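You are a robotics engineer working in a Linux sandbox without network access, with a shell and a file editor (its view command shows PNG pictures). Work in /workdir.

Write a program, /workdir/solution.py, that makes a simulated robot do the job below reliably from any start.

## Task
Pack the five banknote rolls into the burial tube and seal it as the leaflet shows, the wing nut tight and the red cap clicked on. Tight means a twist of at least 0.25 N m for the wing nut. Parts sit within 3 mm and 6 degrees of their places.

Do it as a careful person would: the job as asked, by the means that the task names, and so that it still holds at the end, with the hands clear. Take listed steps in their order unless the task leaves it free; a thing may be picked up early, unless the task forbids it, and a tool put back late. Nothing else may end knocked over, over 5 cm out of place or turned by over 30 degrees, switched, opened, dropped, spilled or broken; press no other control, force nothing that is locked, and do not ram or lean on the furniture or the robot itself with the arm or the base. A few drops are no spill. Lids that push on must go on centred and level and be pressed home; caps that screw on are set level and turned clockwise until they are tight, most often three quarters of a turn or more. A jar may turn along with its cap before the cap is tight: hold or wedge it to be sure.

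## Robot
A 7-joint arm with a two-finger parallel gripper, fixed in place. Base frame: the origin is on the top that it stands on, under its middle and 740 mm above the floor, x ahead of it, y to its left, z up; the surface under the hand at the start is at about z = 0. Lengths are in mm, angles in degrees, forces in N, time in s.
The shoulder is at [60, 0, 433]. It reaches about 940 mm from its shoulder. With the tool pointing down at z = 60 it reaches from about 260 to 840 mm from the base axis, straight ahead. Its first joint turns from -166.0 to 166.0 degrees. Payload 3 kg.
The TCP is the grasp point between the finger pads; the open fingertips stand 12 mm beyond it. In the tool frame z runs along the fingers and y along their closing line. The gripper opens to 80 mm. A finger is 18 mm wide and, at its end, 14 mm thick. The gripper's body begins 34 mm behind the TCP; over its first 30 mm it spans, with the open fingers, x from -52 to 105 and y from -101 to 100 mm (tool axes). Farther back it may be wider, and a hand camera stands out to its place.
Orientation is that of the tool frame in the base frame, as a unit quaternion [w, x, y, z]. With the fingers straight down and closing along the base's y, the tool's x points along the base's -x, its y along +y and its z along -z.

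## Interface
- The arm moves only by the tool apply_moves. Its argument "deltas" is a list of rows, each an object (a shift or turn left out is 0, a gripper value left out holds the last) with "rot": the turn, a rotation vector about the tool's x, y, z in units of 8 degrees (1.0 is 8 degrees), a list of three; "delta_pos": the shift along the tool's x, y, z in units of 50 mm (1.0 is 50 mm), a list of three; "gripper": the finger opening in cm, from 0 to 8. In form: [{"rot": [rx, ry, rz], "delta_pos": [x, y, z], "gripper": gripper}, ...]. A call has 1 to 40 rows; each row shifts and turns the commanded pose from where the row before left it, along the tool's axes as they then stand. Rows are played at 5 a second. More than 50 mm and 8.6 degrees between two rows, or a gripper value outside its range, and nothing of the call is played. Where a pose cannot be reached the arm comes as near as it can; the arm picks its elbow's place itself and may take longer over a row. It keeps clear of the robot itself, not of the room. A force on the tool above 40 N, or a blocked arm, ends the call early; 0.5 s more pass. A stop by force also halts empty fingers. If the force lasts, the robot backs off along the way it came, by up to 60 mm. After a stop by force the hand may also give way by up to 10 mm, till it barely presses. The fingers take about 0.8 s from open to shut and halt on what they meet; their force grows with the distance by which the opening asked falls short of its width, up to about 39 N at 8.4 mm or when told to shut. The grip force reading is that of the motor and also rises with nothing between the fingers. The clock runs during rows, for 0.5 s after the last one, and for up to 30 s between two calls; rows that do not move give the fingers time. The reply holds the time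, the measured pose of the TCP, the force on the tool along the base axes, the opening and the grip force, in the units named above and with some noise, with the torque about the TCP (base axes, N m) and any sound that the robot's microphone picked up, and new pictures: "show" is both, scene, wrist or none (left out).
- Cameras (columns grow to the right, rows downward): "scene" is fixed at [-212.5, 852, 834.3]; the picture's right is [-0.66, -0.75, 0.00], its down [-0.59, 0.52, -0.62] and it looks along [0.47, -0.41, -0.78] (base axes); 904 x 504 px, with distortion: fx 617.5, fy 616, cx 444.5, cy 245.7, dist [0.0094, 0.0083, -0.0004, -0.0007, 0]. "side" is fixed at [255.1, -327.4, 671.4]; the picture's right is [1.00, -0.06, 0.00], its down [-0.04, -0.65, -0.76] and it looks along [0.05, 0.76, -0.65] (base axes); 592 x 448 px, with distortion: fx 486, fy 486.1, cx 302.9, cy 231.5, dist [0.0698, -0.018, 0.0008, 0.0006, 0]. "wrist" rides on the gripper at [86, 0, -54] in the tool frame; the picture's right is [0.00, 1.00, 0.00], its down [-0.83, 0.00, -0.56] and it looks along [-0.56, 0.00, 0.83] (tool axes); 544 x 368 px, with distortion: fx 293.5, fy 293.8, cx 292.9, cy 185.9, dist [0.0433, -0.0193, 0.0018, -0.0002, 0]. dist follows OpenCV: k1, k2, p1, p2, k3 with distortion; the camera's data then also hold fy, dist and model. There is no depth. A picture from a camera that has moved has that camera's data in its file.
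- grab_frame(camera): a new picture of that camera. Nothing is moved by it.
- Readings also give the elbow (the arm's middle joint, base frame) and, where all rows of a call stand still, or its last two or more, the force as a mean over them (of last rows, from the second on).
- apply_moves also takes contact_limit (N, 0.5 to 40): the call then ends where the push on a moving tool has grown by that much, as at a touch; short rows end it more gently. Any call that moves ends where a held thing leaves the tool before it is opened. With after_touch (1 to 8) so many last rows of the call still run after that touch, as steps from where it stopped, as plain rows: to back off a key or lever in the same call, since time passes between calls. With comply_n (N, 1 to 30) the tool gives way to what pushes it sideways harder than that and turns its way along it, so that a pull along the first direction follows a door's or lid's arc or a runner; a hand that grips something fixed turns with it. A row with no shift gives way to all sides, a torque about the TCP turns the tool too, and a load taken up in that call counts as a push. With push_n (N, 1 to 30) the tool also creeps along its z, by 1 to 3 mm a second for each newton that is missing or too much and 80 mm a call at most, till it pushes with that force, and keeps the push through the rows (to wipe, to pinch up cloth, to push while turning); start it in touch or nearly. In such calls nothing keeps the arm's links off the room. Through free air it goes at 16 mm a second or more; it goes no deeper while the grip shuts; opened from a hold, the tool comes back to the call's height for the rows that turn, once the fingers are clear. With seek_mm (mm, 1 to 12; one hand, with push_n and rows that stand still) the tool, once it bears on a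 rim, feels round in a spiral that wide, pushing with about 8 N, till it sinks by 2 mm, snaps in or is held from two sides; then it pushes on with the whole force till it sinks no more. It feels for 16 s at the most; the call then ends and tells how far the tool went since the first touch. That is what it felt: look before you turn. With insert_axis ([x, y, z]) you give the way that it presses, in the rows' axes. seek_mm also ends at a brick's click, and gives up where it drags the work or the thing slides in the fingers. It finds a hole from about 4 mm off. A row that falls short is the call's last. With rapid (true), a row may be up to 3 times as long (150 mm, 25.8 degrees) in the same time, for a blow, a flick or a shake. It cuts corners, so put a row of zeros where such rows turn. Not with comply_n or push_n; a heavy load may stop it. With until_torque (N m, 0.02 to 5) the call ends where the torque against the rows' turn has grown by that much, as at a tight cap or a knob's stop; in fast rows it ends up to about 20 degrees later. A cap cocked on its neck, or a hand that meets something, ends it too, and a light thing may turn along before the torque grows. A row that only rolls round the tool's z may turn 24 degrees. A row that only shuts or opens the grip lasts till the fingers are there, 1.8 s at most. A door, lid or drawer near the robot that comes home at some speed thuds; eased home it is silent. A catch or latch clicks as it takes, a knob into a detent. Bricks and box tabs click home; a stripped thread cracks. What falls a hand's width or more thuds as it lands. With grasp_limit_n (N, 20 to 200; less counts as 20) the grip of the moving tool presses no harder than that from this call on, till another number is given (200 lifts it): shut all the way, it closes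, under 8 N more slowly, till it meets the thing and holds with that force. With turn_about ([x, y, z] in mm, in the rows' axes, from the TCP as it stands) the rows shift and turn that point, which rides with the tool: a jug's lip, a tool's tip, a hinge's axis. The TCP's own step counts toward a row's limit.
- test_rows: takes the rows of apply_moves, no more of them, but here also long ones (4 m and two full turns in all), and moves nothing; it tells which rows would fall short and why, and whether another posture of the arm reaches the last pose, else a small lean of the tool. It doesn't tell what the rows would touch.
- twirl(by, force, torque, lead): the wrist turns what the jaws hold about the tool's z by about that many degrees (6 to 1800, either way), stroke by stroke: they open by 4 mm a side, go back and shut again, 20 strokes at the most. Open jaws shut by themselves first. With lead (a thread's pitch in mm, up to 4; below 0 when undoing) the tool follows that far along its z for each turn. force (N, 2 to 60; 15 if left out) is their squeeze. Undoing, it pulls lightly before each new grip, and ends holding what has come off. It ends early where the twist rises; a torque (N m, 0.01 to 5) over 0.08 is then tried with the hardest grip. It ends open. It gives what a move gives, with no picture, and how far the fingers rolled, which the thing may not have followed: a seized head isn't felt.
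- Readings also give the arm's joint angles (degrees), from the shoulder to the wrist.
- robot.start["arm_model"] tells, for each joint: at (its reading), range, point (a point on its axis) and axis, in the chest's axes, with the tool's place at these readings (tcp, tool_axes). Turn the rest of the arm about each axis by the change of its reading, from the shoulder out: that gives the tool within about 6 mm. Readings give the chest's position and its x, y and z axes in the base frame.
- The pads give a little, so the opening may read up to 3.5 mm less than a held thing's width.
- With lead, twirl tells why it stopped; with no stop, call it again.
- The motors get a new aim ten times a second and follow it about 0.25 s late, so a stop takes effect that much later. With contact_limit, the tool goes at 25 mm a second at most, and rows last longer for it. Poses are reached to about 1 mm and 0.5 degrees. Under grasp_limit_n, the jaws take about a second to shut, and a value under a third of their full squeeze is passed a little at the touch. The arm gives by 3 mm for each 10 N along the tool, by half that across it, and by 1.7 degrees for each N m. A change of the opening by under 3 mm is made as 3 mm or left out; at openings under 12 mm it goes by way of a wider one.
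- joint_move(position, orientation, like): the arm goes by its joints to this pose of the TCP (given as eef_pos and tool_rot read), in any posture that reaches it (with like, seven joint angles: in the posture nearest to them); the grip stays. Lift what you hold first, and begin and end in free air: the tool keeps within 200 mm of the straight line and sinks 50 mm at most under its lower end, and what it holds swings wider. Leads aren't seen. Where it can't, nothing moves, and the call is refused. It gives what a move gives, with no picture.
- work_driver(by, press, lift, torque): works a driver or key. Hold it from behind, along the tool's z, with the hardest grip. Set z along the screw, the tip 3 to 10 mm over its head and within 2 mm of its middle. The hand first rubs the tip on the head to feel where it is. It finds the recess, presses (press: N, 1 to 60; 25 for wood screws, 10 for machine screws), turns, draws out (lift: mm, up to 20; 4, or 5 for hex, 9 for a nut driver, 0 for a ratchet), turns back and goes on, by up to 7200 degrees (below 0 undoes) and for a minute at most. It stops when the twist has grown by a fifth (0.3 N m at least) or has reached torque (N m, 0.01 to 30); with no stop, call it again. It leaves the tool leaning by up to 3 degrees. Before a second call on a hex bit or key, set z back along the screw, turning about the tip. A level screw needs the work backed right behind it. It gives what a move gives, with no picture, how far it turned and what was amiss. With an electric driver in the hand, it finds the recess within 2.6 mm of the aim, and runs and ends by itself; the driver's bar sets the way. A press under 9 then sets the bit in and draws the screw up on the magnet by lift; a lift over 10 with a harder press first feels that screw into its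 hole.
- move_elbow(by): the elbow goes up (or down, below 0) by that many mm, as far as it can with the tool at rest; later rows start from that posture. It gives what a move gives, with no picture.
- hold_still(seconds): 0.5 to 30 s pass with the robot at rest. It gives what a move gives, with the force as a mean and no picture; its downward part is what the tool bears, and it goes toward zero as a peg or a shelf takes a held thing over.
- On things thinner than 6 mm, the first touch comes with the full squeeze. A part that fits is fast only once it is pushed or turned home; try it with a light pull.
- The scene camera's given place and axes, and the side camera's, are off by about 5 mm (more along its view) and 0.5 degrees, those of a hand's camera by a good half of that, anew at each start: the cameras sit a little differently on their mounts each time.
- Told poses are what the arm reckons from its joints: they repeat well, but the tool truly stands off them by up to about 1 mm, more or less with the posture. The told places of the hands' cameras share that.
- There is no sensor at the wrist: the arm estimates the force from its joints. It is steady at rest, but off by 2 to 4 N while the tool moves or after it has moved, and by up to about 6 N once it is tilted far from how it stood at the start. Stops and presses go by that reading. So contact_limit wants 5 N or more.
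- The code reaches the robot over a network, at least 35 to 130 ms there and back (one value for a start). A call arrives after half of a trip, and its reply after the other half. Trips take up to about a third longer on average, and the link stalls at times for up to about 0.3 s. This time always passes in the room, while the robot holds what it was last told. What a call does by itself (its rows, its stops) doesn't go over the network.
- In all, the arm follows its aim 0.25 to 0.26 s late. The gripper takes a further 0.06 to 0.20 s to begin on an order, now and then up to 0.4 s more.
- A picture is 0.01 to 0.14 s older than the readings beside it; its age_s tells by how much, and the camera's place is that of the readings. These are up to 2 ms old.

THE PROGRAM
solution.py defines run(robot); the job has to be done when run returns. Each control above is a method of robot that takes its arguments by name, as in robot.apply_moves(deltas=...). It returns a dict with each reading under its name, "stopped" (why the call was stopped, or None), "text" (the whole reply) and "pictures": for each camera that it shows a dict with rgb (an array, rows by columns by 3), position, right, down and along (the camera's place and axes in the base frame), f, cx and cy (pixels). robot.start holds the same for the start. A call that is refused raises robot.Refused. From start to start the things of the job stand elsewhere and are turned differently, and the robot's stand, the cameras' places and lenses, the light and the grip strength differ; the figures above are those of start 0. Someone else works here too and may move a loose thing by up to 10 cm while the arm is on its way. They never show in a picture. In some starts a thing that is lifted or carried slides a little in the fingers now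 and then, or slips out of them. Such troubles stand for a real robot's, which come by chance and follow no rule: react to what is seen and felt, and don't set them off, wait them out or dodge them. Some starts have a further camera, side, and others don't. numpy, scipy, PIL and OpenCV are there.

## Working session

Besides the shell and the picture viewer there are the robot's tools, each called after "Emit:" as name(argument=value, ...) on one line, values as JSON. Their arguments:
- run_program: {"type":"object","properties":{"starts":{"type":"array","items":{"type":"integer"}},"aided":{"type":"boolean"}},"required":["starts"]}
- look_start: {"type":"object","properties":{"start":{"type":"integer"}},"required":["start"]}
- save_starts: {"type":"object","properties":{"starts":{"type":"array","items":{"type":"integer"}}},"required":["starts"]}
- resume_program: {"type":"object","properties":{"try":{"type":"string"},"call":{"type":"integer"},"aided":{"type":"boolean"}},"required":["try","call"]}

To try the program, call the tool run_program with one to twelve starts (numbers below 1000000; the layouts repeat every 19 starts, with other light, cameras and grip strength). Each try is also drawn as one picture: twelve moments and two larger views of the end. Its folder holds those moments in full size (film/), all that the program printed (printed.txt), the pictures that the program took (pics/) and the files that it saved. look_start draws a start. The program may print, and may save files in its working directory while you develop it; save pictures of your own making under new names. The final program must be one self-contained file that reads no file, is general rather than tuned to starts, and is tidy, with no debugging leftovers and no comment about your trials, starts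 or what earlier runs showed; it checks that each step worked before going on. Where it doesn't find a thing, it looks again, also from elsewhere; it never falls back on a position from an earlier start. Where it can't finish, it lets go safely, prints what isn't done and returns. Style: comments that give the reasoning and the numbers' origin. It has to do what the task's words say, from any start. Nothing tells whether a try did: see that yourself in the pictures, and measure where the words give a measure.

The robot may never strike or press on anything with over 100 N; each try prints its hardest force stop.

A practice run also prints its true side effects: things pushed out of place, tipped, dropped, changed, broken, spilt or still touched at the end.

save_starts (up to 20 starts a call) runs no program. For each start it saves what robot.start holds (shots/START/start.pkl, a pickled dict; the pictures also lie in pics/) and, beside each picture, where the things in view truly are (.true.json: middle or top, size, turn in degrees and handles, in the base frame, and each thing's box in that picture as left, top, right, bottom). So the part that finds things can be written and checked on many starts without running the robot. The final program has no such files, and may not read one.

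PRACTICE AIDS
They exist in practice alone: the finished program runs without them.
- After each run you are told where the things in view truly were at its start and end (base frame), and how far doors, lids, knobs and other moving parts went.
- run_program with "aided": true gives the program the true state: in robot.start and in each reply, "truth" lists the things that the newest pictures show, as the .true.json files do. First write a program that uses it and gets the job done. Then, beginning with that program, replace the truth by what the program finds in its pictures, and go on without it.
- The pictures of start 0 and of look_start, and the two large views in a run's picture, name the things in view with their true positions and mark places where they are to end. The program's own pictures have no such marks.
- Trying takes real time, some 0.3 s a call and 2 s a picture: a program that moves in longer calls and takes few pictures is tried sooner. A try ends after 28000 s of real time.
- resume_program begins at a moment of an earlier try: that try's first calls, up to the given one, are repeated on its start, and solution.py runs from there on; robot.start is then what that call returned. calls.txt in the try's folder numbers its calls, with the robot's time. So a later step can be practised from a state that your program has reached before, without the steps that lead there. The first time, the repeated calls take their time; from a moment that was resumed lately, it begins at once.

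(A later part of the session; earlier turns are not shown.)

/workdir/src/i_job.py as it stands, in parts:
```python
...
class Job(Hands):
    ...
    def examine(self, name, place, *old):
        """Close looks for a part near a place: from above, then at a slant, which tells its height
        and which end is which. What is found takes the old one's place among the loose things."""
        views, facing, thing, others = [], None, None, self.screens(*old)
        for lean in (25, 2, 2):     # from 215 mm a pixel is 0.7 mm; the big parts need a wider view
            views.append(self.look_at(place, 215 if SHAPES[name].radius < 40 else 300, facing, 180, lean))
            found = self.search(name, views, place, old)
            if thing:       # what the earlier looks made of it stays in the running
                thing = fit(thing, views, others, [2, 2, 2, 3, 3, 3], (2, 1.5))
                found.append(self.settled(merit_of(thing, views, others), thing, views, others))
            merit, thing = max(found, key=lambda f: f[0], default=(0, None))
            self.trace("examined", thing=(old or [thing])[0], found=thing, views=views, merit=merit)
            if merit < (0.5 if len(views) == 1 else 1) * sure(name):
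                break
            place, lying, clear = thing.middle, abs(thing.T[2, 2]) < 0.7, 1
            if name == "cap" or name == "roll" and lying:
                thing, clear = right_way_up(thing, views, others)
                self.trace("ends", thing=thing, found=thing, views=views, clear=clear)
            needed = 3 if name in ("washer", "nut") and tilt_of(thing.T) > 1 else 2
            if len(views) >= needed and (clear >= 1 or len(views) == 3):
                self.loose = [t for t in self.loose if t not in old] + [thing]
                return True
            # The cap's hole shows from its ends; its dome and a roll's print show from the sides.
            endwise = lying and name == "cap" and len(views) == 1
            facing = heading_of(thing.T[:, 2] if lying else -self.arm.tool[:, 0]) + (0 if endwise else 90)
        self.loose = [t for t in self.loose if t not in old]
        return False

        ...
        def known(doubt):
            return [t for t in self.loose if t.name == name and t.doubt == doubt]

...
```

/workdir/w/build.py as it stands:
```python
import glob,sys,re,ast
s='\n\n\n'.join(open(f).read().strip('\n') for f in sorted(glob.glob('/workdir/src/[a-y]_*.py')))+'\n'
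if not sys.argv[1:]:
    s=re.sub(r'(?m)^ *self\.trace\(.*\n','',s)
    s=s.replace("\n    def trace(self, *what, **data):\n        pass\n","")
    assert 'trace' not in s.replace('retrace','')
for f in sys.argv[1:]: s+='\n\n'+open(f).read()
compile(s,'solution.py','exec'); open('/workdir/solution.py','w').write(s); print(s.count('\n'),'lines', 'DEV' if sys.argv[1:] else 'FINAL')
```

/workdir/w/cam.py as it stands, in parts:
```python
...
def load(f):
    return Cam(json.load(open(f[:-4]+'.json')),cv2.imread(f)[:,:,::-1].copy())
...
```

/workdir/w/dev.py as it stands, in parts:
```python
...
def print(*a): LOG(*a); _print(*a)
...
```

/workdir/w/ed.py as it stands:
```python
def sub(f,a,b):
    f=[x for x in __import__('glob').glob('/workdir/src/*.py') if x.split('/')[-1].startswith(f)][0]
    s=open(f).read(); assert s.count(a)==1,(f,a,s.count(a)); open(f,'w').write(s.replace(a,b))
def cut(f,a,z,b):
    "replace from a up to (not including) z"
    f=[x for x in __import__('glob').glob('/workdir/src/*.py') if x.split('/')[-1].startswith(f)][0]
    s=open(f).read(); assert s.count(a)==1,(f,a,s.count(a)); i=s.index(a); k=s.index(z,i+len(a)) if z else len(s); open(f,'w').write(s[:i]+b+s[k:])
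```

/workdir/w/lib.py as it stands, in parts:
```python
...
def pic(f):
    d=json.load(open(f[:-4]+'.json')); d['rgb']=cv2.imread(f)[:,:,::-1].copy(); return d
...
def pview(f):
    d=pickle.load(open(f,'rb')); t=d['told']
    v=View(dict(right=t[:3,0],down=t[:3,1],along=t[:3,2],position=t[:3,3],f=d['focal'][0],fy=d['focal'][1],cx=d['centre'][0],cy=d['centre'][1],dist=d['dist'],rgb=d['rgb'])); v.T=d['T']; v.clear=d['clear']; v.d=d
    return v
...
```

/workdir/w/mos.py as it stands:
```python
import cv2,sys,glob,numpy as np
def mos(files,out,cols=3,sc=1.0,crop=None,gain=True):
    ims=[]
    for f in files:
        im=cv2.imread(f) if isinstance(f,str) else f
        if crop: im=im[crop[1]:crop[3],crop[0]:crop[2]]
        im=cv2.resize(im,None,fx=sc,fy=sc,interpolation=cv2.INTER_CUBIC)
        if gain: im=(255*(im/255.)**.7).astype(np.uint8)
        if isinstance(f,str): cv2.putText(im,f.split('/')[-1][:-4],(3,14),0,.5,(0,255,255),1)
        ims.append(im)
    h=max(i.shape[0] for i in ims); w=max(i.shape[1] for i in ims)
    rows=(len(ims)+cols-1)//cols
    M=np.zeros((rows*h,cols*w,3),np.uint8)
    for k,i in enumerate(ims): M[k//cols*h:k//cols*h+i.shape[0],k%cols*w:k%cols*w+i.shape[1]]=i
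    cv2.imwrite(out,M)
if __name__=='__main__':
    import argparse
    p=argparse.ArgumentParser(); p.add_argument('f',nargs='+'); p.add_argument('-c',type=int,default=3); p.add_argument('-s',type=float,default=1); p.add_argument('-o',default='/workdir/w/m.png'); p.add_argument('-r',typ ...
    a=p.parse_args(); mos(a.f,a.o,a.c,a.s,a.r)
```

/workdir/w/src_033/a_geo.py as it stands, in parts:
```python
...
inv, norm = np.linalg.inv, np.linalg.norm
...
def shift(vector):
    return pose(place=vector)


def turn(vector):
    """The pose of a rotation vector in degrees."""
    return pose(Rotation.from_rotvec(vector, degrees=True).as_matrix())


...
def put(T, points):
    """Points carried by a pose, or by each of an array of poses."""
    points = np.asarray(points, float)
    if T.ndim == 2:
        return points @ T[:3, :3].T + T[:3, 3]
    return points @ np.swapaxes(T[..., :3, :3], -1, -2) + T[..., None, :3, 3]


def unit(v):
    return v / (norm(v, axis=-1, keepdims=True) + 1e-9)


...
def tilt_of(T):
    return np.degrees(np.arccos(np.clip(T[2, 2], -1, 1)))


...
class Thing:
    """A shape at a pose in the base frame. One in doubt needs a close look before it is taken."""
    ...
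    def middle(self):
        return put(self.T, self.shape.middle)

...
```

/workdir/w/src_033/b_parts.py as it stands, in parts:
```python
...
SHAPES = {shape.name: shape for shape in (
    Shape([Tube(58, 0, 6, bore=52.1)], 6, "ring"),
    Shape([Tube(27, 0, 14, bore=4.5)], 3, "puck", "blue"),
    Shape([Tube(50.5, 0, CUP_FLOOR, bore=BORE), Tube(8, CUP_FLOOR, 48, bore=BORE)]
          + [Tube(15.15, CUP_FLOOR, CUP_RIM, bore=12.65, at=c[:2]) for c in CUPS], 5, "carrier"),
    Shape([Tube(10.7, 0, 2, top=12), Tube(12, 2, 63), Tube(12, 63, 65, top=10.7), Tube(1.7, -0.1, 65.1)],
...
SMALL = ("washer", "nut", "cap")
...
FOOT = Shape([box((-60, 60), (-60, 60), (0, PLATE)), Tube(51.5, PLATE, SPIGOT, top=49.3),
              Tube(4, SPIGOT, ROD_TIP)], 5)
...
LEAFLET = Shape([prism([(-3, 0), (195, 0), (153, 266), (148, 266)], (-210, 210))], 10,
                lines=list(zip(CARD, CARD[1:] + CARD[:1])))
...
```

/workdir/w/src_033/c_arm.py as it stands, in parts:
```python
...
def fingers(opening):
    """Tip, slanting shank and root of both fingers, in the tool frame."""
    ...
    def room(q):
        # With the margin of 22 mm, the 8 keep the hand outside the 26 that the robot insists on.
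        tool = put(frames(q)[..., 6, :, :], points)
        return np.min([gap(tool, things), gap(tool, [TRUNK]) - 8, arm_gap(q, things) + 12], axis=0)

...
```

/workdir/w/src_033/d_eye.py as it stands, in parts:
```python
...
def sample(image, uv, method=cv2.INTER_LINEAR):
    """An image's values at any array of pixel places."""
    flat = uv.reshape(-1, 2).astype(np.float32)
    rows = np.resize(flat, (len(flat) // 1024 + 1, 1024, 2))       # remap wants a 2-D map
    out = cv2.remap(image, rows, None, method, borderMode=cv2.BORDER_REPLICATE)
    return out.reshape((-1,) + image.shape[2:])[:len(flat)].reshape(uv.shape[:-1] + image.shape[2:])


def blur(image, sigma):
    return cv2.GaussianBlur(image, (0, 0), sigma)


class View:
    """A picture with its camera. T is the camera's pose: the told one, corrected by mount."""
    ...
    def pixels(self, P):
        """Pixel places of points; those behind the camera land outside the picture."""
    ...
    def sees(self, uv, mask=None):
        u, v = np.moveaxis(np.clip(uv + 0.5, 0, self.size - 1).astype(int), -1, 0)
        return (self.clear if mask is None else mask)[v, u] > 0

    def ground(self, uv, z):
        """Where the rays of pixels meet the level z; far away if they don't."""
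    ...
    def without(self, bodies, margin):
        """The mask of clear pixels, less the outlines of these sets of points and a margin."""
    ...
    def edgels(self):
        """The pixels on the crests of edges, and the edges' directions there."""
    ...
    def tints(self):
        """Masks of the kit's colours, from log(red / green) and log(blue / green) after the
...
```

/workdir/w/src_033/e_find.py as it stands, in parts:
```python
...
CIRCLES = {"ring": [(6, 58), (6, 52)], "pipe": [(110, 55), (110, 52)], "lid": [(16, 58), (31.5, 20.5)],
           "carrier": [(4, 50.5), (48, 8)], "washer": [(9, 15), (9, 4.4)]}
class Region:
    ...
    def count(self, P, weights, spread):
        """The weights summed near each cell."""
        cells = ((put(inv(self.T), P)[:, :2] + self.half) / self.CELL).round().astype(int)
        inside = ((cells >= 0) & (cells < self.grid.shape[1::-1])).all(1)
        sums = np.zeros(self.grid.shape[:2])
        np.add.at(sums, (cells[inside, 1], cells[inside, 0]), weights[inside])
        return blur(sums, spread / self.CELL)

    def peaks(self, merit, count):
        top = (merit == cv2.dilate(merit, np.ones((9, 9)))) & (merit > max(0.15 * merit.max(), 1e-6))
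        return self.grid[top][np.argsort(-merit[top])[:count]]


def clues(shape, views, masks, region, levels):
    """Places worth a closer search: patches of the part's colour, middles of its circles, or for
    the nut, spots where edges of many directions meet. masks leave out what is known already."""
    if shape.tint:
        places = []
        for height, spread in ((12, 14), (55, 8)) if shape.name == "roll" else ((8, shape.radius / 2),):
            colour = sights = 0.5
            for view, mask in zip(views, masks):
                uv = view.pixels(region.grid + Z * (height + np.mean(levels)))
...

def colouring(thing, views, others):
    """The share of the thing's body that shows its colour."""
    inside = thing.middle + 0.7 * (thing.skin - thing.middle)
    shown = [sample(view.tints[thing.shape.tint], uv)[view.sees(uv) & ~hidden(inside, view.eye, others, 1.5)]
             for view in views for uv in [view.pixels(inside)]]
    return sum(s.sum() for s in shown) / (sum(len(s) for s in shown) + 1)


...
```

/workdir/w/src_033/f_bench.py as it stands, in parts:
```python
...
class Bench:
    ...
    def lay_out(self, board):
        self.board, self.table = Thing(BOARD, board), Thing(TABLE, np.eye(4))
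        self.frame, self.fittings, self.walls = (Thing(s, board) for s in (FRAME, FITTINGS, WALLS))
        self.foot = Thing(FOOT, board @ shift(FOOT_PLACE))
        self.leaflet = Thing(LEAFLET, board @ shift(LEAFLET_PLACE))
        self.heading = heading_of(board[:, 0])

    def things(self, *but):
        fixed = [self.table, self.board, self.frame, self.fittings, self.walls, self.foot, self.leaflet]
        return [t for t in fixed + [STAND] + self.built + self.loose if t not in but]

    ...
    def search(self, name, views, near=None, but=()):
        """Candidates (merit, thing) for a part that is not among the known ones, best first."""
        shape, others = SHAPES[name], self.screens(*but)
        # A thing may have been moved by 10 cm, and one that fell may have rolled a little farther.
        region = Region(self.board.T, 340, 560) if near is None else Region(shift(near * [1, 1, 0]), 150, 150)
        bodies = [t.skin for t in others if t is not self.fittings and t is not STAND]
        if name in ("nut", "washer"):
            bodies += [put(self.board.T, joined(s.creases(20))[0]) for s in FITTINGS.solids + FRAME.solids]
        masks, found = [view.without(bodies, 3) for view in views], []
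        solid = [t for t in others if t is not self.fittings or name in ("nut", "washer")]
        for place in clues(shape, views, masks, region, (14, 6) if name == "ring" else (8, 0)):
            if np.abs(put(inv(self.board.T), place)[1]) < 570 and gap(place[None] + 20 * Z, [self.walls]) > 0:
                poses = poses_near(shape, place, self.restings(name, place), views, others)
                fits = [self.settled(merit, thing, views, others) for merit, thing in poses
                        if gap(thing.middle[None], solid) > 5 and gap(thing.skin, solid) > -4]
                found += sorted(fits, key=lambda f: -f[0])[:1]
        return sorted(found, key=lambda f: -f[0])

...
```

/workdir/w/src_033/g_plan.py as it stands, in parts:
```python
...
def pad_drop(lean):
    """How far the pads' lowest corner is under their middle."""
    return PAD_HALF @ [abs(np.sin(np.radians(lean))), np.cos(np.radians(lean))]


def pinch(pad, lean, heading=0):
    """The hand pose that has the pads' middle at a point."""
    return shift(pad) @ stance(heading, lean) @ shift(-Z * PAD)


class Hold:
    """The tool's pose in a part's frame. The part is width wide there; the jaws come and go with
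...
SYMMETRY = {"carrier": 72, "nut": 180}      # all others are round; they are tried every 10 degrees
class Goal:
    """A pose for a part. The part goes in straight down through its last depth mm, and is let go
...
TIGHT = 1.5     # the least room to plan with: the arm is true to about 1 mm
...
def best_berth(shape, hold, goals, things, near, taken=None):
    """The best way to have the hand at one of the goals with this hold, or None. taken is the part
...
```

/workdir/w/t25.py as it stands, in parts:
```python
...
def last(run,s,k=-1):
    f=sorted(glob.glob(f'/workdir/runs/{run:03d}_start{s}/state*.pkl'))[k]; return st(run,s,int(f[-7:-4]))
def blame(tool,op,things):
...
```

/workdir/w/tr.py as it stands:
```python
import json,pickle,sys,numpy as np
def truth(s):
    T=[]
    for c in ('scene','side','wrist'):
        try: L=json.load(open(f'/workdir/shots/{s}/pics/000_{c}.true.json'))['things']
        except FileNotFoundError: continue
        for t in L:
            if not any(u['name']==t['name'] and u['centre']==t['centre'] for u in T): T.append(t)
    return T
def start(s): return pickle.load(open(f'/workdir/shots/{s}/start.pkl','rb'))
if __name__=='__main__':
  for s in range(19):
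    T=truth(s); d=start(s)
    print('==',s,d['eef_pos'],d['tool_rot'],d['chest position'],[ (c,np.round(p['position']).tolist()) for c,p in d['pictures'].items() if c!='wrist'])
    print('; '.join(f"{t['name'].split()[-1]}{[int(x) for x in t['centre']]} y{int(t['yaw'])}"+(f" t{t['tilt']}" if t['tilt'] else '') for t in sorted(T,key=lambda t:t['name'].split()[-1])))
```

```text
start 207: the program ran to its end; ended at 975 s after 504 calls; force stops 0; side effects: none; picture: runs/034_start207/film.png
truly, at the start (base frame, mm): seal ring middle [388.0, 210.0, 17.0], turned -90.0 degrees; drying puck middle [238.0, 55.0, 15.0], turned -80.0 degrees; roll carrier middle [240.0, 220.0, 32.0], turned -90.0 degrees; orange banknote roll middle [414.0, 458.0, 33.0], turned -127.0 degrees; orange banknote roll middle [512.0, 308.0, 12.0], turned -88.0 degrees; orange banknote roll middle [242.0, 387.0, 41.0], turned 23.0 degrees; orange banknote roll middle [263.0, 345.0, 41.0], turned -90.0 degrees; orange banknote roll middle [135.0, 436.0, 12.0], turned 43.0 degrees; drain pipe middle [394.0, -140.0, 63.0], turned -69.0 degrees; tube lid middle [240.0, -125.0, 24.0], turned -90.0 degrees; sealing washer middle [426.0, -304.0, 11.0], turned 13.0 degrees; wing nut middle [191.0, -290.0, 19.0], turned 140.0 degrees; rod cap middle [349.0, -289.0, 16.0], turned 123.0 degrees; burial tube leaflet middle [583.0, 50.0, 133.0], turned -90.0 degrees; tube foot middle [348.0, 50.0, 101.0], turned -90.0 degrees; green parts board middle [318.0, 50.0, 8.0], turned -90.0 degrees
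truly, at the end (base frame, mm): seal ring middle [347.0, 50.0, 21.0], turned -150.0 degrees; drying puck middle [347.0, 50.0, 39.0], turned -36.0 degrees; roll carrier middle [347.0, 51.0, 70.0], turned -90.0 degrees; orange banknote roll middle [319.0, 72.0, 83.0], turned -15.0 degrees; orange banknote roll middle [382.0, 51.0, 83.0], turned 170.0 degrees; orange banknote roll middle [358.0, 85.0, 83.0], turned 152.0 degrees; orange banknote roll middle [320.0, 31.0, 83.0], turned 130.0 degrees; orange banknote roll middle [359.0, 18.0, 83.0], turned 3.0 degrees; drain pipe middle [347.0, 50.0, 79.0], turned -55.0 degrees; tube lid middle [471.0, 14.0, 32.0], turned -144.0 degrees; sealing washer middle [426.0, -304.0, 11.0], turned 13.0 degrees; wing nut middle [191.0, -290.0, 19.0], turned 140.0 degrees; rod cap middle [350.0, -288.0, 16.0], turned 65.0 degrees; burial tube leaflet middle [591.0, 51.0, 133.0], turned -89.0 degrees; tube foot middle [347.0, 50.0, 101.0], turned -90.0 degrees; green parts board middle [318.0, 50.0, 8.0], turned -90.0 degrees
   #100 SOUND ['heard: thud']
Trouble with the roll: the arm was stopped on its way (the held thing left the tool; the commanded pose is now the measured one).
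   #267 SOUND ['heard: thud']
DROP pipe in travel 0.22 #268 at [412. 130. 321.]
Trouble with the pipe: let go on purpose.
DROP lid in travel 0.78 #315 at [440.  50. 247.]
Trouble with the lid: let go on purpose.
The lid is not on the table; it may have got to its place after all.
The lid is not yet as it should be.
The lid is not on the table; it may have got to its place after all.
The lid is not yet as it should be.
The lid is not on the table; it may have got to its place after all.
The lid is not yet as it should be.
Stopped: gave up on the lid. Not done: put the lid on, put the washer on, put the nut on, tighten the nut, put the cap on, click the cap home.

start 208: the program ran to its end; ended at 756 s after 393 calls; force stops 0; side effects: none; picture: runs/034_start208/film.png
truly, at the start (base frame, mm): seal ring middle [388.0, 160.0, 17.0], turned -90.0 degrees; drying puck middle [234.0, -36.0, 15.0], turned 87.0 degrees; roll carrier middle [240.0, 170.0, 32.0], turned -90.0 degrees; orange banknote roll middle [341.0, 314.0, 41.0], turned 0.0 degrees; orange banknote roll middle [215.0, 402.0, 12.0], turned -167.0 degrees; orange banknote roll middle [397.0, 340.0, 41.0], turned 169.0 degrees; orange banknote roll middle [263.0, 295.0, 41.0], turned -90.0 degrees; orange banknote roll middle [308.0, 397.0, 12.0], turned -176.0 degrees; drain pipe middle [388.0, -160.0, 63.0], turned -90.0 degrees; tube lid middle [240.0, -175.0, 24.0], turned -90.0 degrees; sealing washer middle [420.0, -338.0, 13.0], turned -51.0 degrees; wing nut middle [362.0, -331.0, 19.0], turned 76.0 degrees; rod cap middle [198.0, -334.0, 15.0], turned 66.0 degrees; burial tube leaflet middle [580.0, -46.0, 133.0], turned -90.0 degrees; tube foot middle [348.0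, 0.0, 101.0], turned -90.0 degrees; green parts board middle [318.0, 0.0, 8.0], turned -90.0 degrees
truly, at the end (base frame, mm): seal ring middle [347.0, 0.0, 21.0], turned -110.0 degrees; drying puck middle [347.0, 0.0, 39.0], turned 116.0 degrees; roll carrier middle [347.0, 0.0, 70.0], turned -80.0 degrees; orange banknote roll middle [323.0, -25.0, 83.0], turned 176.0 degrees; orange banknote roll middle [430.0, -22.0, 24.0], turned -37.0 degrees; orange banknote roll middle [363.0, -31.0, 83.0], turned 125.0 degrees; orange banknote roll middle [316.0, 16.0, 83.0], turned -78.0 degrees; orange banknote roll middle [352.0, 35.0, 83.0], turned 50.0 degrees; drain pipe middle [440.0, 20.0, 84.0], turned -59.0 degrees; tube lid middle [240.0, -175.0, 24.0], turned -90.0 degrees; sealing washer middle [420.0, -338.0, 13.0], turned -51.0 degrees; wing nut middle [362.0, -331.0, 19.0], turned 76.0 degrees; rod cap middle [198.0, -334.0, 15.0], turned 66.0 degrees; tube foot middle [347.0, 0.0, 101.0], turned -90.0 degrees; burial tube leaflet middle [583.0, -46.0, 133.0], turned -90.0 degrees; green parts board middle [318.0, 0.0, 8.0], turned -90.0 degrees
   #206 SOUND ['heard: thud']
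DROP pipe in travel 0.75 #207 at [397.  90. 321.]
Trouble with the pipe: let go on purpose.
The pipe is not on the table; it may have got to its place after all.
The pipe is not yet as it should be.
The pipe is not on the table; it may have got to its place after all.
The pipe is not yet as it should be.
The pipe is not on the table; it may have got to its place after all.
The pipe is not yet as it should be.
Stopped: gave up on the pipe. Not done: put the pipe on, put the lid on, put the washer on, put the nut on, tighten the nut, put the cap on, click the cap home.

start 209: the program ran to its end; ended at 1427 s after 752 calls; force stops 0; side effects: tube lid was dropped, not set down; tube pipe was dropped, not set down; tube carrier was dropped, not set down; picture: runs/034_start209/film.png
truly, at the start (base frame, mm): seal ring middle [388.0, 560.0, 17.0], turned -90.0 degrees; drying puck middle [218.0, 470.0, 15.0], turned -90.0 degrees; roll carrier middle [240.0, 570.0, 32.0], turned -90.0 degrees; orange banknote roll middle [397.0, 734.0, 41.0], turned 163.0 degrees; orange banknote roll middle [265.0, 740.0, 41.0], turned 0.0 degrees; orange banknote roll middle [318.0, 695.0, 41.0], turned -90.0 degrees; orange banknote roll middle [293.0, 787.0, 12.0], turned -174.0 degrees; orange banknote roll middle [123.0, 728.0, 12.0], turned -90.0 degrees; drain pipe middle [388.0, 240.0, 63.0], turned -90.0 degrees; tube lid middle [240.0, 225.0, 24.0], turned -90.0 degrees; sealing washer middle [393.0, 69.0, 13.0], turned -176.0 degrees; wing nut middle [322.0, 56.0, 19.0], turned -107.0 degrees; rod cap middle [450.0, 111.0, 16.0], turned -165.0 degrees; green parts board middle [318.0, 400.0, 8.0], turned -90.0 degrees; tube foot middle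 [348.0, 400.0, 101.0], turned -90.0 degrees
truly, at the end (base frame, mm): seal ring middle [348.0, 399.0, 21.0], turned -128.0 degrees; drying puck middle [348.0, 400.0, 39.0], turned -129.0 degrees; roll carrier middle [347.0, 399.0, 70.0], turned 126.0 degrees; orange banknote roll middle [382.0, 400.0, 83.0], turned 158.0 degrees; orange banknote roll middle [319.0, 379.0, 83.0], turned 91.0 degrees; orange banknote roll middle [358.0, 366.0, 83.0], turned 4.0 degrees; orange banknote roll middle [358.0, 432.0, 83.0], turned -42.0 degrees; orange banknote roll middle [319.0, 419.0, 83.0], turned 78.0 degrees; drain pipe middle [347.0, 400.0, 79.0], turned -119.0 degrees; tube lid middle [473.0, 376.0, 30.0], turned -69.0 degrees; sealing washer middle [393.0, 69.0, 13.0], turned -176.0 degrees; wing nut middle [322.0, 56.0, 19.0], turned -107.0 degrees; rod cap middle [450.0, 110.0, 16.0], turned -75.0 degrees; tube foot middle [348.0, 400.0, 101.0], turned -90.0 degrees; green parts board middle [318.0, 400.0, 8.0], turned -90.0 degrees; burial tube leaflet middle [598.0, 399.0, 133.0], turned -89.0 degrees
DROP ring in lift #25 at [334. 572. 150.]
Trouble with the ring: let go on purpose.
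The ring is not yet as it should be.
Trouble with the ring: the hand finds no way to put the ring in its place.
The ring is not on the table; it may have got to its place after all.
   #130 SOUND ['heard: thud']
DROP puck in lift #131 at [222. 473. 155.]
Trouble with the puck: let go on purpose.
   #165 SOUND ['heard: thud']
DROP carrier in travel 0.63 #166 at [390. 472. 259.]
Trouble with the carrier: let go on purpose.
DROP roll in lift #255 at [320. 696. 196.]
Trouble with the roll: let go on purpose.
   #327 SOUND ['heard: thud']
DROP roll in travel 0.64 #328 at [327. 470. 260.]
Trouble with the roll: let go on purpose.
DROP roll in lift #388 at [188. 380. 152.]
Trouble with the roll: let go on purpose.
   #406 SOUND ['heard: thud']
DROP roll in travel 0.85 #407 at [386. 404. 262.]
The roll is not yet as it should be.
   #510 SOUND ['heard: thud']
DROP pipe in lift #511 at [417. 195. 242.]
Trouble with the pipe: let go on purpose.
   #545 SOUND ['heard: thud']
DROP lid in travel 0.85 #546 at [438. 385. 247.]
Trouble with the lid: let go on purpose.
The lid is not on the table; it may have got to its place after all.
The lid is not yet as it should be.
The lid is not on the table; it may have got to its place after all.
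The lid is not yet as it should be.
The lid is not on the table; it may have got to its place after all.
The lid is not yet as it should be.
Stopped: gave up on the lid. Not done: put the lid on, put the washer on, put the nut on, tighten the nut, put the cap on, click the cap home.

start 210: the program ran to its end; ended at 847 s after 436 calls; force stops 0; side effects: none; picture: runs/034_start210/film.png
truly, at the start (base frame, mm): seal ring middle [352.0, -197.0, 17.0], turned -135.0 degrees; drying puck middle [168.0, -153.0, 15.0], turned 51.0 degrees; roll carrier middle [255.0, -85.0, 32.0], turned -135.0 degrees; orange banknote roll middle [493.0, -231.0, 12.0], turned -140.0 degrees; orange banknote roll middle [437.0, -91.0, 41.0], turned -135.0 degrees; orange banknote roll middle [568.0, -177.0, 12.0], turned -133.0 degrees; orange banknote roll middle [255.0, 81.0, 12.0], turned -131.0 degrees; orange banknote roll middle [420.0, -16.0, 41.0], turned 52.0 degrees; drain pipe middle [96.0, -444.0, 63.0], turned -43.0 degrees; tube lid middle [11.0, -329.0, 24.0], turned -135.0 degrees; sealing washer middle [69.0, -563.0, 13.0], turned 126.0 degrees; wing nut middle [-23.0, -498.0, 19.0], turned 91.0 degrees; rod cap middle [-58.0, -566.0, 8.0], turned 1.0 degrees; burial tube leaflet middle [377.0, -447.0, 133.0], turned -135.0 degrees; tube foot middle [211.0, -281.0, 101.0], turned -135.0 degrees; green parts board middle [189.0, -260.0, 8.0], turned -135.0 degrees
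truly, at the end (base frame, mm): seal ring middle [210.0, -282.0, 21.0], turned 141.0 degrees; drying puck middle [210.0, -282.0, 39.0], turned -13.0 degrees; roll carrier middle [210.0, -282.0, 70.0], turned -145.0 degrees; orange banknote roll middle [189.0, -309.0, 83.0], turned -79.0 degrees; orange banknote roll middle [211.0, -247.0, 83.0], turned -72.0 degrees; orange banknote roll middle [244.0, -272.0, 83.0], turned 135.0 degrees; orange banknote roll middle [231.0, -311.0, 83.0], turned 133.0 degrees; orange banknote roll middle [177.0, -270.0, 83.0], turned -90.0 degrees; drain pipe middle [66.0, -432.0, 63.0], turned 148.0 degrees; tube lid middle [10.0, -328.0, 24.0], turned -135.0 degrees; sealing washer middle [69.0, -563.0, 13.0], turned 126.0 degrees; wing nut middle [-23.0, -498.0, 19.0], turned 91.0 degrees; rod cap middle [-58.0, -566.0, 8.0], turned 1.0 degrees; tube foot middle [210.0, -281.0, 101.0], turned -135.0 degrees; green parts board middle [189.0, -260.0, 8.0], turned -135.0 degrees; burial tube leaflet middle [379.0, -450.0, 133.0], turned -134.0 degrees
DROP pipe in travel 0.81 #248 at [ 272. -365.  322.]
Trouble with the pipe: let go on purpose.
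The pipe is not on the table; it may have got to its place after all.
The pipe is not yet as it should be.
The pipe is not on the table; it may have got to its place after all.
The pipe is not yet as it should be.
The pipe is not on the table; it may have got to its place after all.
The pipe is not yet as it should be.
Stopped: gave up on the pipe. Not done: put the pipe on, put the lid on, put the washer on, put the nut on, tighten the nut, put the cap on, click the cap home.

start 211: the program ran to its end; ended at 937 s after 471 calls; force stops 0; side effects: tube pipe was dropped, not set down; tube lid was dropped, not set down; picture: runs/034_start211/film.png
truly, at the start (base frame, mm): seal ring middle [388.0, 110.0, 17.0], turned -90.0 degrees; drying puck middle [241.0, -5.0, 15.0], turned -16.0 degrees; roll carrier middle [240.0, 120.0, 32.0], turned -90.0 degrees; orange banknote roll middle [270.0, 298.0, 41.0], turned 28.0 degrees; orange banknote roll middle [480.0, 310.0, 33.0], turned 94.0 degrees; orange banknote roll middle [500.0, 216.0, 12.0], turned 90.0 degrees; orange banknote roll middle [402.0, 288.0, 41.0], turned 91.0 degrees; orange banknote roll middle [184.0, 289.0, 41.0], turned 159.0 degrees; drain pipe middle [388.0, -210.0, 63.0], turned -90.0 degrees; tube lid middle [240.0, -225.0, 24.0], turned -90.0 degrees; sealing washer middle [443.0, -315.0, 13.0], turned 73.0 degrees; wing nut middle [204.0, -411.0, 11.0], turned 14.0 degrees; rod cap middle [464.0, -373.0, 16.0], turned -102.0 degrees; burial tube leaflet middle [583.0, -50.0, 133.0], turned -90.0 degrees; tube foot middle [348.0, -50.0, 101.0], turned -90.0 degrees; green parts board middle [318.0, -50.0, 8.0], turned -90.0 degrees
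truly, at the end (base frame, mm): seal ring middle [347.0, -50.0, 21.0], turned -160.0 degrees; drying puck middle [347.0, -51.0, 39.0], turned 113.0 degrees; roll carrier middle [347.0, -50.0, 70.0], turned -90.0 degrees; orange banknote roll middle [319.0, -30.0, 83.0], turned 58.0 degrees; orange banknote roll middle [358.0, -83.0, 83.0], turned 34.0 degrees; orange banknote roll middle [381.0, -50.0, 83.0], turned -124.0 degrees; orange banknote roll middle [358.0, -17.0, 83.0], turned 81.0 degrees; orange banknote roll middle [319.0, -71.0, 83.0], turned 0.0 degrees; drain pipe middle [347.0, -51.0, 79.0], turned -91.0 degrees; tube lid middle [389.0, -238.0, 24.0], turned 111.0 degrees; sealing washer middle [443.0, -315.0, 13.0], turned 73.0 degrees; wing nut middle [204.0, -411.0, 11.0], turned 14.0 degrees; rod cap middle [464.0, -374.0, 15.0], turned -87.0 degrees; tube foot middle [347.0, -50.0, 101.0], turned -90.0 degrees; burial tube leaflet middle [583.0, -50.0, 133.0], turned -90.0 degrees; green parts board middle [318.0, -50.0, 8.0], turned -90.0 degrees
   #221 SOUND ['heard: thud']
DROP pipe in lift #222 at [ 355. -253.  242.]
Trouble with the pipe: let go on purpose.
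   #255 SOUND ['heard: thud']
DROP lid in travel 0.16 #256 at [427. -96. 247.]
Trouble with the lid: let go on purpose.
DROP lid in travel 0.70 #273 at [ 407. -121.  246.]
Trouble with the lid: let go on purpose.
The lid is not on the table; it may have got to its place after all.
The lid is not yet as it should be.
The lid is not on the table; it may have got to its place after all.
The lid is not yet as it should be.
The lid is not on the table; it may have got to its place after all.
The lid is not yet as it should be.
Stopped: gave up on the lid. Not done: put the lid on, put the washer on, put the nut on, tighten the nut, put the cap on, click the cap home.
```

```bash
cd /workdir && python3 w/build.py && for s in 200 201 202 203 204 205 206 207 208 209 210 211; do echo "== $s"; python3 - $s <<'EOF'
import sys,re
L=open(f'/workdir/runs/034_start{sys.argv[1]}/log.txt').read().split('\n')
for i,l in enumerate(L):
    if l.startswith('DROP'):
        T=[]
        for x in L[i+1:]:
            if x.startswith('DROP') or ' gripped ' in x: break
            if 'TRUE' in x: T.append(re.sub(r'\.\d|TRUE \w+ | yaw.*','',x).strip())
        if 'roll' in l: T=[t for t in T if ' 83]' not in t and ' 82]' not in t and ' 40]' not in t and ' 41]' not in t]
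        print(' ',l[5:].split(' at ')[0],T[-2:])
EOF
done
```

```text
2216 lines FINAL
== 200
  pipe in lift #206 ['[246, -344, 63] tilt 0']
  lid in lift #239 ['[117, -223, 24] tilt 0']
  lid in travel 0.94 #257 ['[402, -266, 32] tilt 157']
== 201
  pipe in travel 0.76 #214 ['[472, -623, 55] tilt 90']
== 202
  pipe in travel 0.24 #223 ['[425, -98, 68] tilt 5']
  lid in travel 0.62 #258 ['[384, -111, 28] tilt 5', '[384, -112, 28] tilt 5']
  lid in travel 0.32 #275 ['[436, -83, 29] tilt 9']
  washer in travel 0.32 #392 ['[432, -155, 13] tilt 0']
  washer in travel 0.53 #421 ['[408, -95, 13] tilt 180', '[407, -95, 13] tilt 179']
  nut in lift #460 ['[392, -348, 19] tilt 0']
  nut in travel 0.77 #477 ['[422, -77, 19] tilt 0']
== 203
  ring in travel 0.60 #27 ['[431, -145, 23] tilt 16', '[431, -145, 24] tilt 15']
  puck in travel 0.31 #62 ['[119, -332, 8] tilt 180']
  carrier in travel 0.60 #110 ['[397, -125, 45] tilt 16', '[395, -125, 45] tilt 17']
== 204
  ring in travel 0.25 #27 ['[402, 158, 17] tilt 6']
  puck in travel 0.82 #63 ['[458, 125, 15] tilt 0']
  carrier in lift #103 ['[241, 220, 32] tilt 0', '[241, 219, 32] tilt 0']
  roll in travel 0.60 #137 ['[478, 244, 14] tilt 90', '[285, 434, 12] tilt 90']
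  roll in lift #169 ['[478, 244, 14] tilt 90', '[285, 434, 12] tilt 90']
  roll in travel 0.64 #203 ['[478, 244, 14] tilt 90', '[266, 317, 20] tilt 90']
  roll in travel 0.19 #237 ['[478, 244, 14] tilt 90', '[266, 317, 20] tilt 90']
  pipe in travel 0.20 #492 ['[420, -62, 68] tilt 5']
  lid in travel 0.40 #526 ['[349, -75, 24] tilt 0']
  washer in travel 0.72 #567 ['[398, -35, 13] tilt 0']
== 205
  ring in travel 0.11 #27 ['[379, 438, 15] tilt 4', '[379, 439, 16] tilt 4']
  puck in travel 0.44 #63 ['[271, 374, 21] tilt 14', '[272, 374, 21] tilt 14']
  carrier in travel 0.16 #99 ['[271, 454, 32] tilt 0', '[272, 453, 32] tilt 0']
  roll in lift #152 ['[524, 559, 12] tilt 90']
  roll in travel 0.46 #257 ['[-61, 480, -728] tilt 90']
== 206
  ring in travel 0.37 #27 ['[422, 48, 17] tilt 6']
  puck in lift #61 ['[224, 10, 15] tilt 0', '[245, -44, 15] tilt 0']
  carrier in lift #130 ['[239, 119, 32] tilt 0']
  roll in travel 0.69 #241 ['[331, 333, 12] tilt 90', '[382, -720, 12] tilt 90']
  roll in travel 0.23 #279 ['[340, -290, 20] tilt 90', '[382, -720, 12] tilt 90']
== 207
  pipe in travel 0.22 #268 ['[415, -91, 63] tilt 0', '[416, -92, 63] tilt 0']
  lid in travel 0.78 #315 ['[471, 14, 32] tilt 156']
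== 208
  pipe in travel 0.75 #207 ['[440, 20, 84] tilt 34']
== 209
  ring in lift #25 ['[388, 560, 17] tilt 0']
  puck in lift #131 ['[215, 472, 15] tilt 0', '[215, 471, 15] tilt 0']
  carrier in travel 0.63 #166 ['[388, 483, 45] tilt 16']
  roll in lift #255 ['[293, 787, 12] tilt 90', '[123, 728, 12] tilt 90']
  roll in travel 0.64 #328 ['[293, 787, 12] tilt 90', '[123, 728, 12] tilt 90']
  roll in lift #388 ['[209, 370, 20] tilt 90']
  roll in travel 0.85 #407 ['[435, 450, 20] tilt 90']
  pipe in lift #511 ['[389, 240, 63] tilt 0']
  lid in travel 0.85 #546 ['[473, 376, 30] tilt 159']
== 210
  pipe in travel 0.81 #248 ['[66, -432, 63] tilt 90']
== 211
  pipe in lift #222 ['[412, -229, 63] tilt 0']
  lid in travel 0.16 #256 ['[276, -214, 24] tilt 0']
  lid in travel 0.70 #273 ['[389, -238, 24] tilt 180']
```

```bash
cd /workdir/w && cat > off.py <<'EOF'
# offline helpers: a bench from a saved state, and the views of a run
from lib import *
def states(run,s): return sorted(glob.glob(f'/workdir/runs/{run:03d}_start{s}/state*.pkl'))
class Stub:
    class Refused(Exception): pass
    start=tr.start(0)
def bench_of(f):
    st=pickle.load(open(f,'rb')); b=Job(Stub); A=np.array
    b.mount,b.camera=st['mount'],st['camera']; b.lay_out(st['board']); b.foot=Thing(FOOT,st['foot']); b.leaflet=Thing(LEAFLET,st['leaflet'])
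    b.loose,b.built=([Thing(SHAPES[x[0]],x[1],*x[2:]) for x in st[k]] for k in('loose','built')); b.shunned=[]; b.n=st['n']
    return b
def wfiles(run,s): return sorted(glob.glob(f'/workdir/runs/{run:03d}_start{s}/pics/*_wrist.png'),key=lambda f:int(f.split('/')[-1][:-10]))
def wview(f,b,width=0):
    v=View(pic(f),b.mount); tool=v.told@inv(b.camera); v.clear=v.without([put(tool,k.corners) for k in fingers(width)+fingers(80)],2); v.f=f; return v
def facing(files,b,p,n=2):
    out=[]
    for f in files:
        d=json.load(open(f[:-4]+'.json')); r=np.array(p)-d['position']; out.append((norm(r)*(1+8*(1-unit(r)@d['along'])),f))
    return [f for _,f in sorted(out)[:n]]
EOF
python3 -c "
from off import *
C={200:('lid',(402,-266,32)),207:('lid',(471,14,32)),209:('lid',(473,376,30)),211:('lid',(389,-238,24)),201:('pipe',(472,-623,55)),208:('pipe',(440,20,84)),210:('pipe',(66,-432,63)),203:('carrier',(394,-126,45)),202:('nut',(422,-77,19))}
fs=[]
for s,(n,p) in C.items():
    b=bench_of(states(34,s)[-1]); f=facing(wfiles(34,s)[-40 if n!='nut' else -3:],b,p,1)[0]; im=cv2.imread(f); cv2.putText(im,str(s),(5,25),0,.8,(0,255,255),2); fs.append(im)
mos(fs,'m.png',3,.85)
"
```

```text
(no output)
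```

View /workdir/w/m.png

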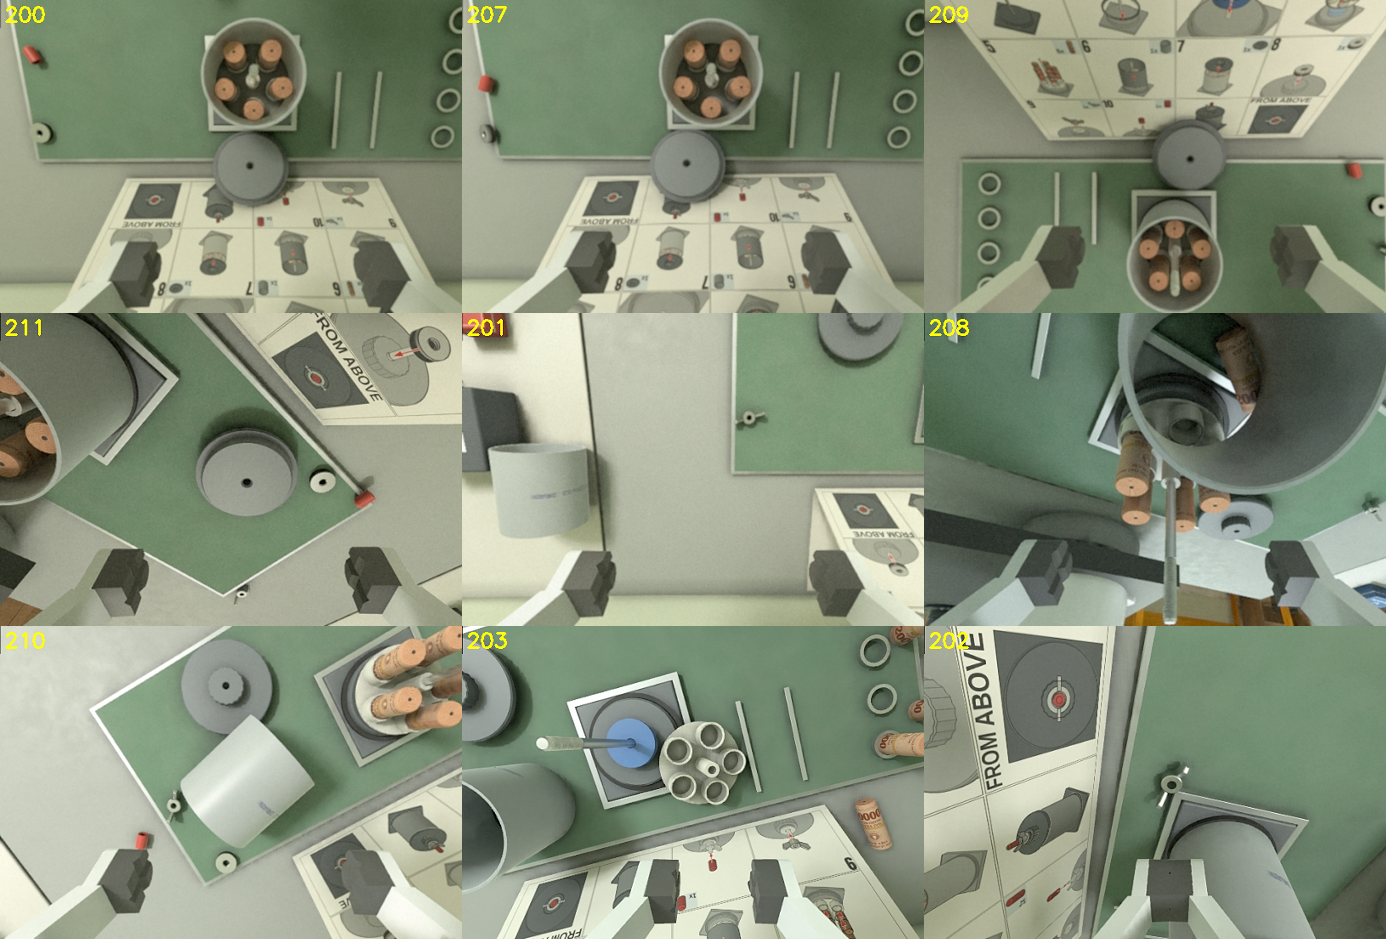

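```bash
cd /workdir/w && cat ed.py && cat > t47.py <<'EOF'
from off import *
for s,name in((202,'nut'),(204,'washer')):
    b=bench_of(states(34,s)[-1]); p=[t for t in b.loose if t.name==name][0]; O=b.things(p)
    print(s,put(inv(b.board.T),p.middle),tilt_of(p.T),put(inv(b.board.T),b.leaflet.T[:3,3]))
    for lean in (-28,-20,-10,0,10,20,30,40,48):
      for slant in (0,12,-12):
        for nm,w,h0,z in ([('hub',18,0,1.6),('tips',49,90,8)] if name=='nut' else [('d',30,0,1.6)]):
            h=Hold(shift((0,0,pad_drop(lean)+z+abs(np.sin(np.radians(slant)))*(w/2+20)))@turn(Z*h0)@turn(X*slant)@pinch((0,0,0),lean),w)
            tools=p.T@np.array([turn(Z*a) for a in range(0,360,SYMMETRY.get(name,10))])@h.T
            r=room(tools,w+14,O); ok=np.flatnonzero(r>=TIGHT)
            if len(ok):
                t=best_berth(p.shape,h,[Goal(p.T)],O,b.arm.q,taken=p); print(lean,slant,nm,len(ok),t and round(t.cost))
EOF
python3 t47.py
```

```text
def sub(f,a,b):
    f=[x for x in __import__('glob').glob('/workdir/src/*.py') if x.split('/')[-1].startswith(f)][0]
    s=open(f).read(); assert s.count(a)==1,(f,a,s.count(a)); open(f,'w').write(s.replace(a,b))
def cut(f,a,z,b):
    "replace from a up to (not including) z"
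    f=[x for x in __import__('glob').glob('/workdir/src/*.py') if x.split('/')[-1].startswith(f)][0]
    s=open(f).read(); assert s.count(a)==1,(f,a,s.count(a)); i=s.index(a); k=s.index(z,i+len(a)) if z else len(s); open(f,'w').write(s[:i]+b+s[k:])
202 [104.45 -76.35  18.83] 0.0 [167.8  16.   -0. ]
0 -12 tips 1 None
30 12 tips 1 32
40 12 tips 1 None
204 [ 79.67 -84.71  12.6 ] 0.0 [168.32   0.24   0.  ]
-28 0 d 4 43
-28 12 d 2 50
-28 -12 d 6 53
-20 0 d 2 None
-20 12 d 1 59
-20 -12 d 4 54
-10 -12 d 2 None
10 12 d 1 39
20 12 d 2 35
20 -12 d 1 50
30 12 d 2 37
30 -12 d 2 42
40 12 d 5 33
40 -12 d 2 43
48 0 d 1 41
48 12 d 9 39
48 -12 d 2 45
```

```bash
cd /workdir/w && cat > e6.py <<'EOF'
from ed import *
# ---- clues
cut('e_find','def clues(shape','def colouring','''def clues(shape, views, masks, region, levels, level_part):
    """Places worth a closer search: patches of the part's colour, middles of its circles if it
    stands level, or else spots where edges of many directions meet. masks leave out what is known."""
    if shape.tint:
        places = []
        for height, spread in ((12, 14), (55, 8)) if shape.name == "roll" else ((8, shape.radius / 2),):
            colour = sights = 0.5
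            for view, mask in zip(views, masks):
                uv = view.pixels(region.grid + Z * (height + np.mean(levels)))
                seen = view.sees(uv, mask)
                colour, sights = colour + seen * sample(view.tints[shape.tint], uv), sights + seen
            merit = blur((colour - 0.5) / sights, spread / region.CELL)
            places += list(region.peaks(merit * (merit > 0.1), 5))
        return places
    merits, circles = [], level_part and CIRCLES.get(shape.name) or [(shape.middle[2], 0)]
    spread = 7 if shape.name in SMALL else 0.5 * shape.high[0]
    for level in levels:
        merit = 0
        for (view, mask), (height, radius) in itertools.product(zip(views, masks), circles):
            uv, along = (a[view.sees(view.edgels[0], mask)] for a in view.edgels)
            P = view.ground(uv, level + height)
            step = view.ground(uv + along, level + height) - P
            length, out = np.minimum(norm(step, axis=1), 3), np.cross(Z, unit(step))
            if radius:
                merit += sum(region.count(P + side * radius * out, length / radius ** 0.5, 2.5)
                             for side in (1, -1))
            else:
                doubled = (out[:, 0] + 1j * out[:, 1]) ** 2
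                total, *aligned = (region.count(P, length * w, spread) for w in (1, doubled.real, doubled.imag))
                merit += total - np.hypot(*aligned)
        merits.append(merit)
    return list(region.peaks(np.max(merits, axis=0), 6))


''')
sub('f_bench','(14, 6) if name == "ring" else (8, 0)):','(14, 6) if name == "ring" else (8, 0), True):')
EOF
python3 e6.py && cat > cases.py <<'EOF'
from off import *
import re
def build():
    C=[]
    for run in RUNS:
      for d in sorted(glob.glob(f'/workdir/runs/{run:03d}_start*')):
        s=int(d.split('start')[1]); L=open(d+'/log.txt').read().split('\n'); F=wfiles(run,s); J=[json.load(open(f[:-4]+'.json')) for f in F]
        for i,l in enumerate(L):
            if not l.startswith('DROP'): continue
            name=l.split()[1]; n=int(re.search(r'#(\d+)',l).group(1)); T=[]; ex=[]
            for x in L[i+1:]:
                if x.startswith('DROP') or ' gripped ' in x or ' plan ' in x or ' restage ' in x: break
                if 'TRUE' in x: T.append((eval(re.search(r'\[.*\]',x).group(0)),float(re.search(r'tilt (\S+)',x).group(1))))
                if ' examined' in x: ex.append(x)
            st=[f for f in states(run,s) if n<=int(f[-7:-4])<=n+3]
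            if not st or not T or not ex: continue
            b=bench_of(st[0]); m=re.search(r' p\[([^]]*)\]',ex[0])
            if m: tool=np.array(m.group(1).split(),float)
            else: tool=pickle.load(open(f"{d}/p{int(ex[0].split()[0][1:]):03d}_examined.pkl",'rb'))['tool'][:3,3]
            P=np.array([(View(dict(j,rgb=np.zeros((9,9,3)))).told@inv(b.camera))[:3,3] for j in J]); k=norm(P-tool,axis=1).argmin()
            old=b.loose[-1]; known=[t for t in b.loose[:-1]+b.built if t.name==name]
            T=[t for t in T if all(norm(t[0]-o.middle)>12 for o in known)] or T
            C.append(dict(s=s,n=n,name=name,state=st[0],files=F[k:k+7],true=T[0][0] if name=='roll' else T[-1][0],tilt=T[0 if name=='roll' else -1][1]))
    pickle.dump(C,open('cases.pkl','wb'))
if __name__=='__main__':
    RUNS=[int(a) for a in sys.argv[1:]]; build()
    for c in pickle.load(open('cases.pkl','rb')):
        b=bench_of(c['state']); print(c['s'],c['n'],c['name'],np.round(put(inv(b.board.T),c['true'])),c['tilt'],'from guess',round(norm((b.loose[-1].middle-c['true'])[:2])),end=' | ')
EOF
python3 cases.py 34
```

```text
200 206 pipe [ 100. -169.   63.] 0.0 from guess 32 | 200 239 lid [ -77. -175.   24.] 0.0 from guess 1 | 200 257 lid [155.  -4.  32.] 157.0 from guess 43 | 201 214 pipe [ 155. -623.   55.] 90.0 from guess 596 | 202 223 pipe [108. -98.  68.] 5.0 from guess 113 | 202 258 lid [  67. -111.   28.] 5.0 from guess 107 | 202 275 lid [119. -83.  29.] 9.0 from guess 41 | 202 392 washer [ 115. -155.   13.] 0.0 from guess 153 | 202 421 washer [ 91. -95.  13.] 180.0 from guess 89 | 202 460 nut [  75. -348.   19.] 0.0 from guess 1 | 202 477 nut [105. -77.  19.] 0.0 from guess 66 | 203 27 ring [113.  54.  23.] 16.0 from guess 39 | 203 110 carrier [79. 74. 45.] 16.0 from guess 46 |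 204 27 ring [ 84. 108.  17.] 6.0 from guess 40 | 204 63 puck [140.  75.  15.] 0.0 from guess 77 | 204 103 carrier [-77. 170.  32.] 0.0 from guess 1 | 204 137 roll [160. 194.  14.] 90.0 from guess 191 | 204 169 roll [ 28. 303.  41.] 0.0 from guess 6 | 204 203 roll [-52. 267.  20.] 90.0 from guess 261 | 204 237 roll [-203.  298.   12.] 90.0 from guess 312 | 204 492 pipe [ 102. -112.   68.] 5.0 from guess 57 | 204 526 lid [  31. -125.   24.] 0.0 from guess 152 | 204 567 washer [ 80. -85.  13.] 0.0 from guess 85 | 205 27 ring [ 61. 139.  15.] 4.0 from guess 54 | 205 63 puck [-47.  75.  21.] 14.0 from guess 99 | 205 99 carrier [-47. 155.  32.] 0.0 from guess 161 | 205 152 roll [-109.  342.   41.] 0.0 from guess 0 | 205 257 roll [-379.  181. -728.] 90.0 from guess 396 | 206 27 ring [104.  98.  17.] 6.0 from guess 83 | 206 61 puck [-99.  73.  15.] 0.0 from guess 2 | 206 130 carrier [-79. 169.  32.] 0.0 from guess 2 | 206 241 roll [  63. -670.   12.] 90.0 from guess 407 | 207 268 pipe [  97. -140.   63.] 0.0 from guess 170 | 207 315 lid [153. -35.  32.] 156.0 from guess 50 | 208 207 pipe [123.  20.  84.] 34.0 from guess 29 | 209 25 ring [ 70. 160.  17.] 0.0 from guess 0 | 209 131 puck [-103.   72.   15.] 0.0 from guess 3 | 209 166 carrier [70. 83. 45.] 16.0 from guess 13 | 209 255 roll [  0. 295.  41.] 0.0 from guess 1 | 209 328 roll [ 37. 157.  41.] 0.0 from guess 92 | 209 388 roll [ 37. 157.  41.] 0.0 from guess 239 | 209 511 pipe [  71. -160.   63.] 0.0 from guess 2 | 209 546 lid [155. -24.  30.] 159.0 from guess 40 | 210 248 pipe [  34. -208.   63.] 90.0 from guess 165 | 211 222 pipe [  94. -179.   63.] 0.0 from guess 31 | 211 256 lid [ -42. -164.   24.] 0.0 from guess 190 | 211 273 lid [  71. -188.   24.] 180.0 from guess 121 | 
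```

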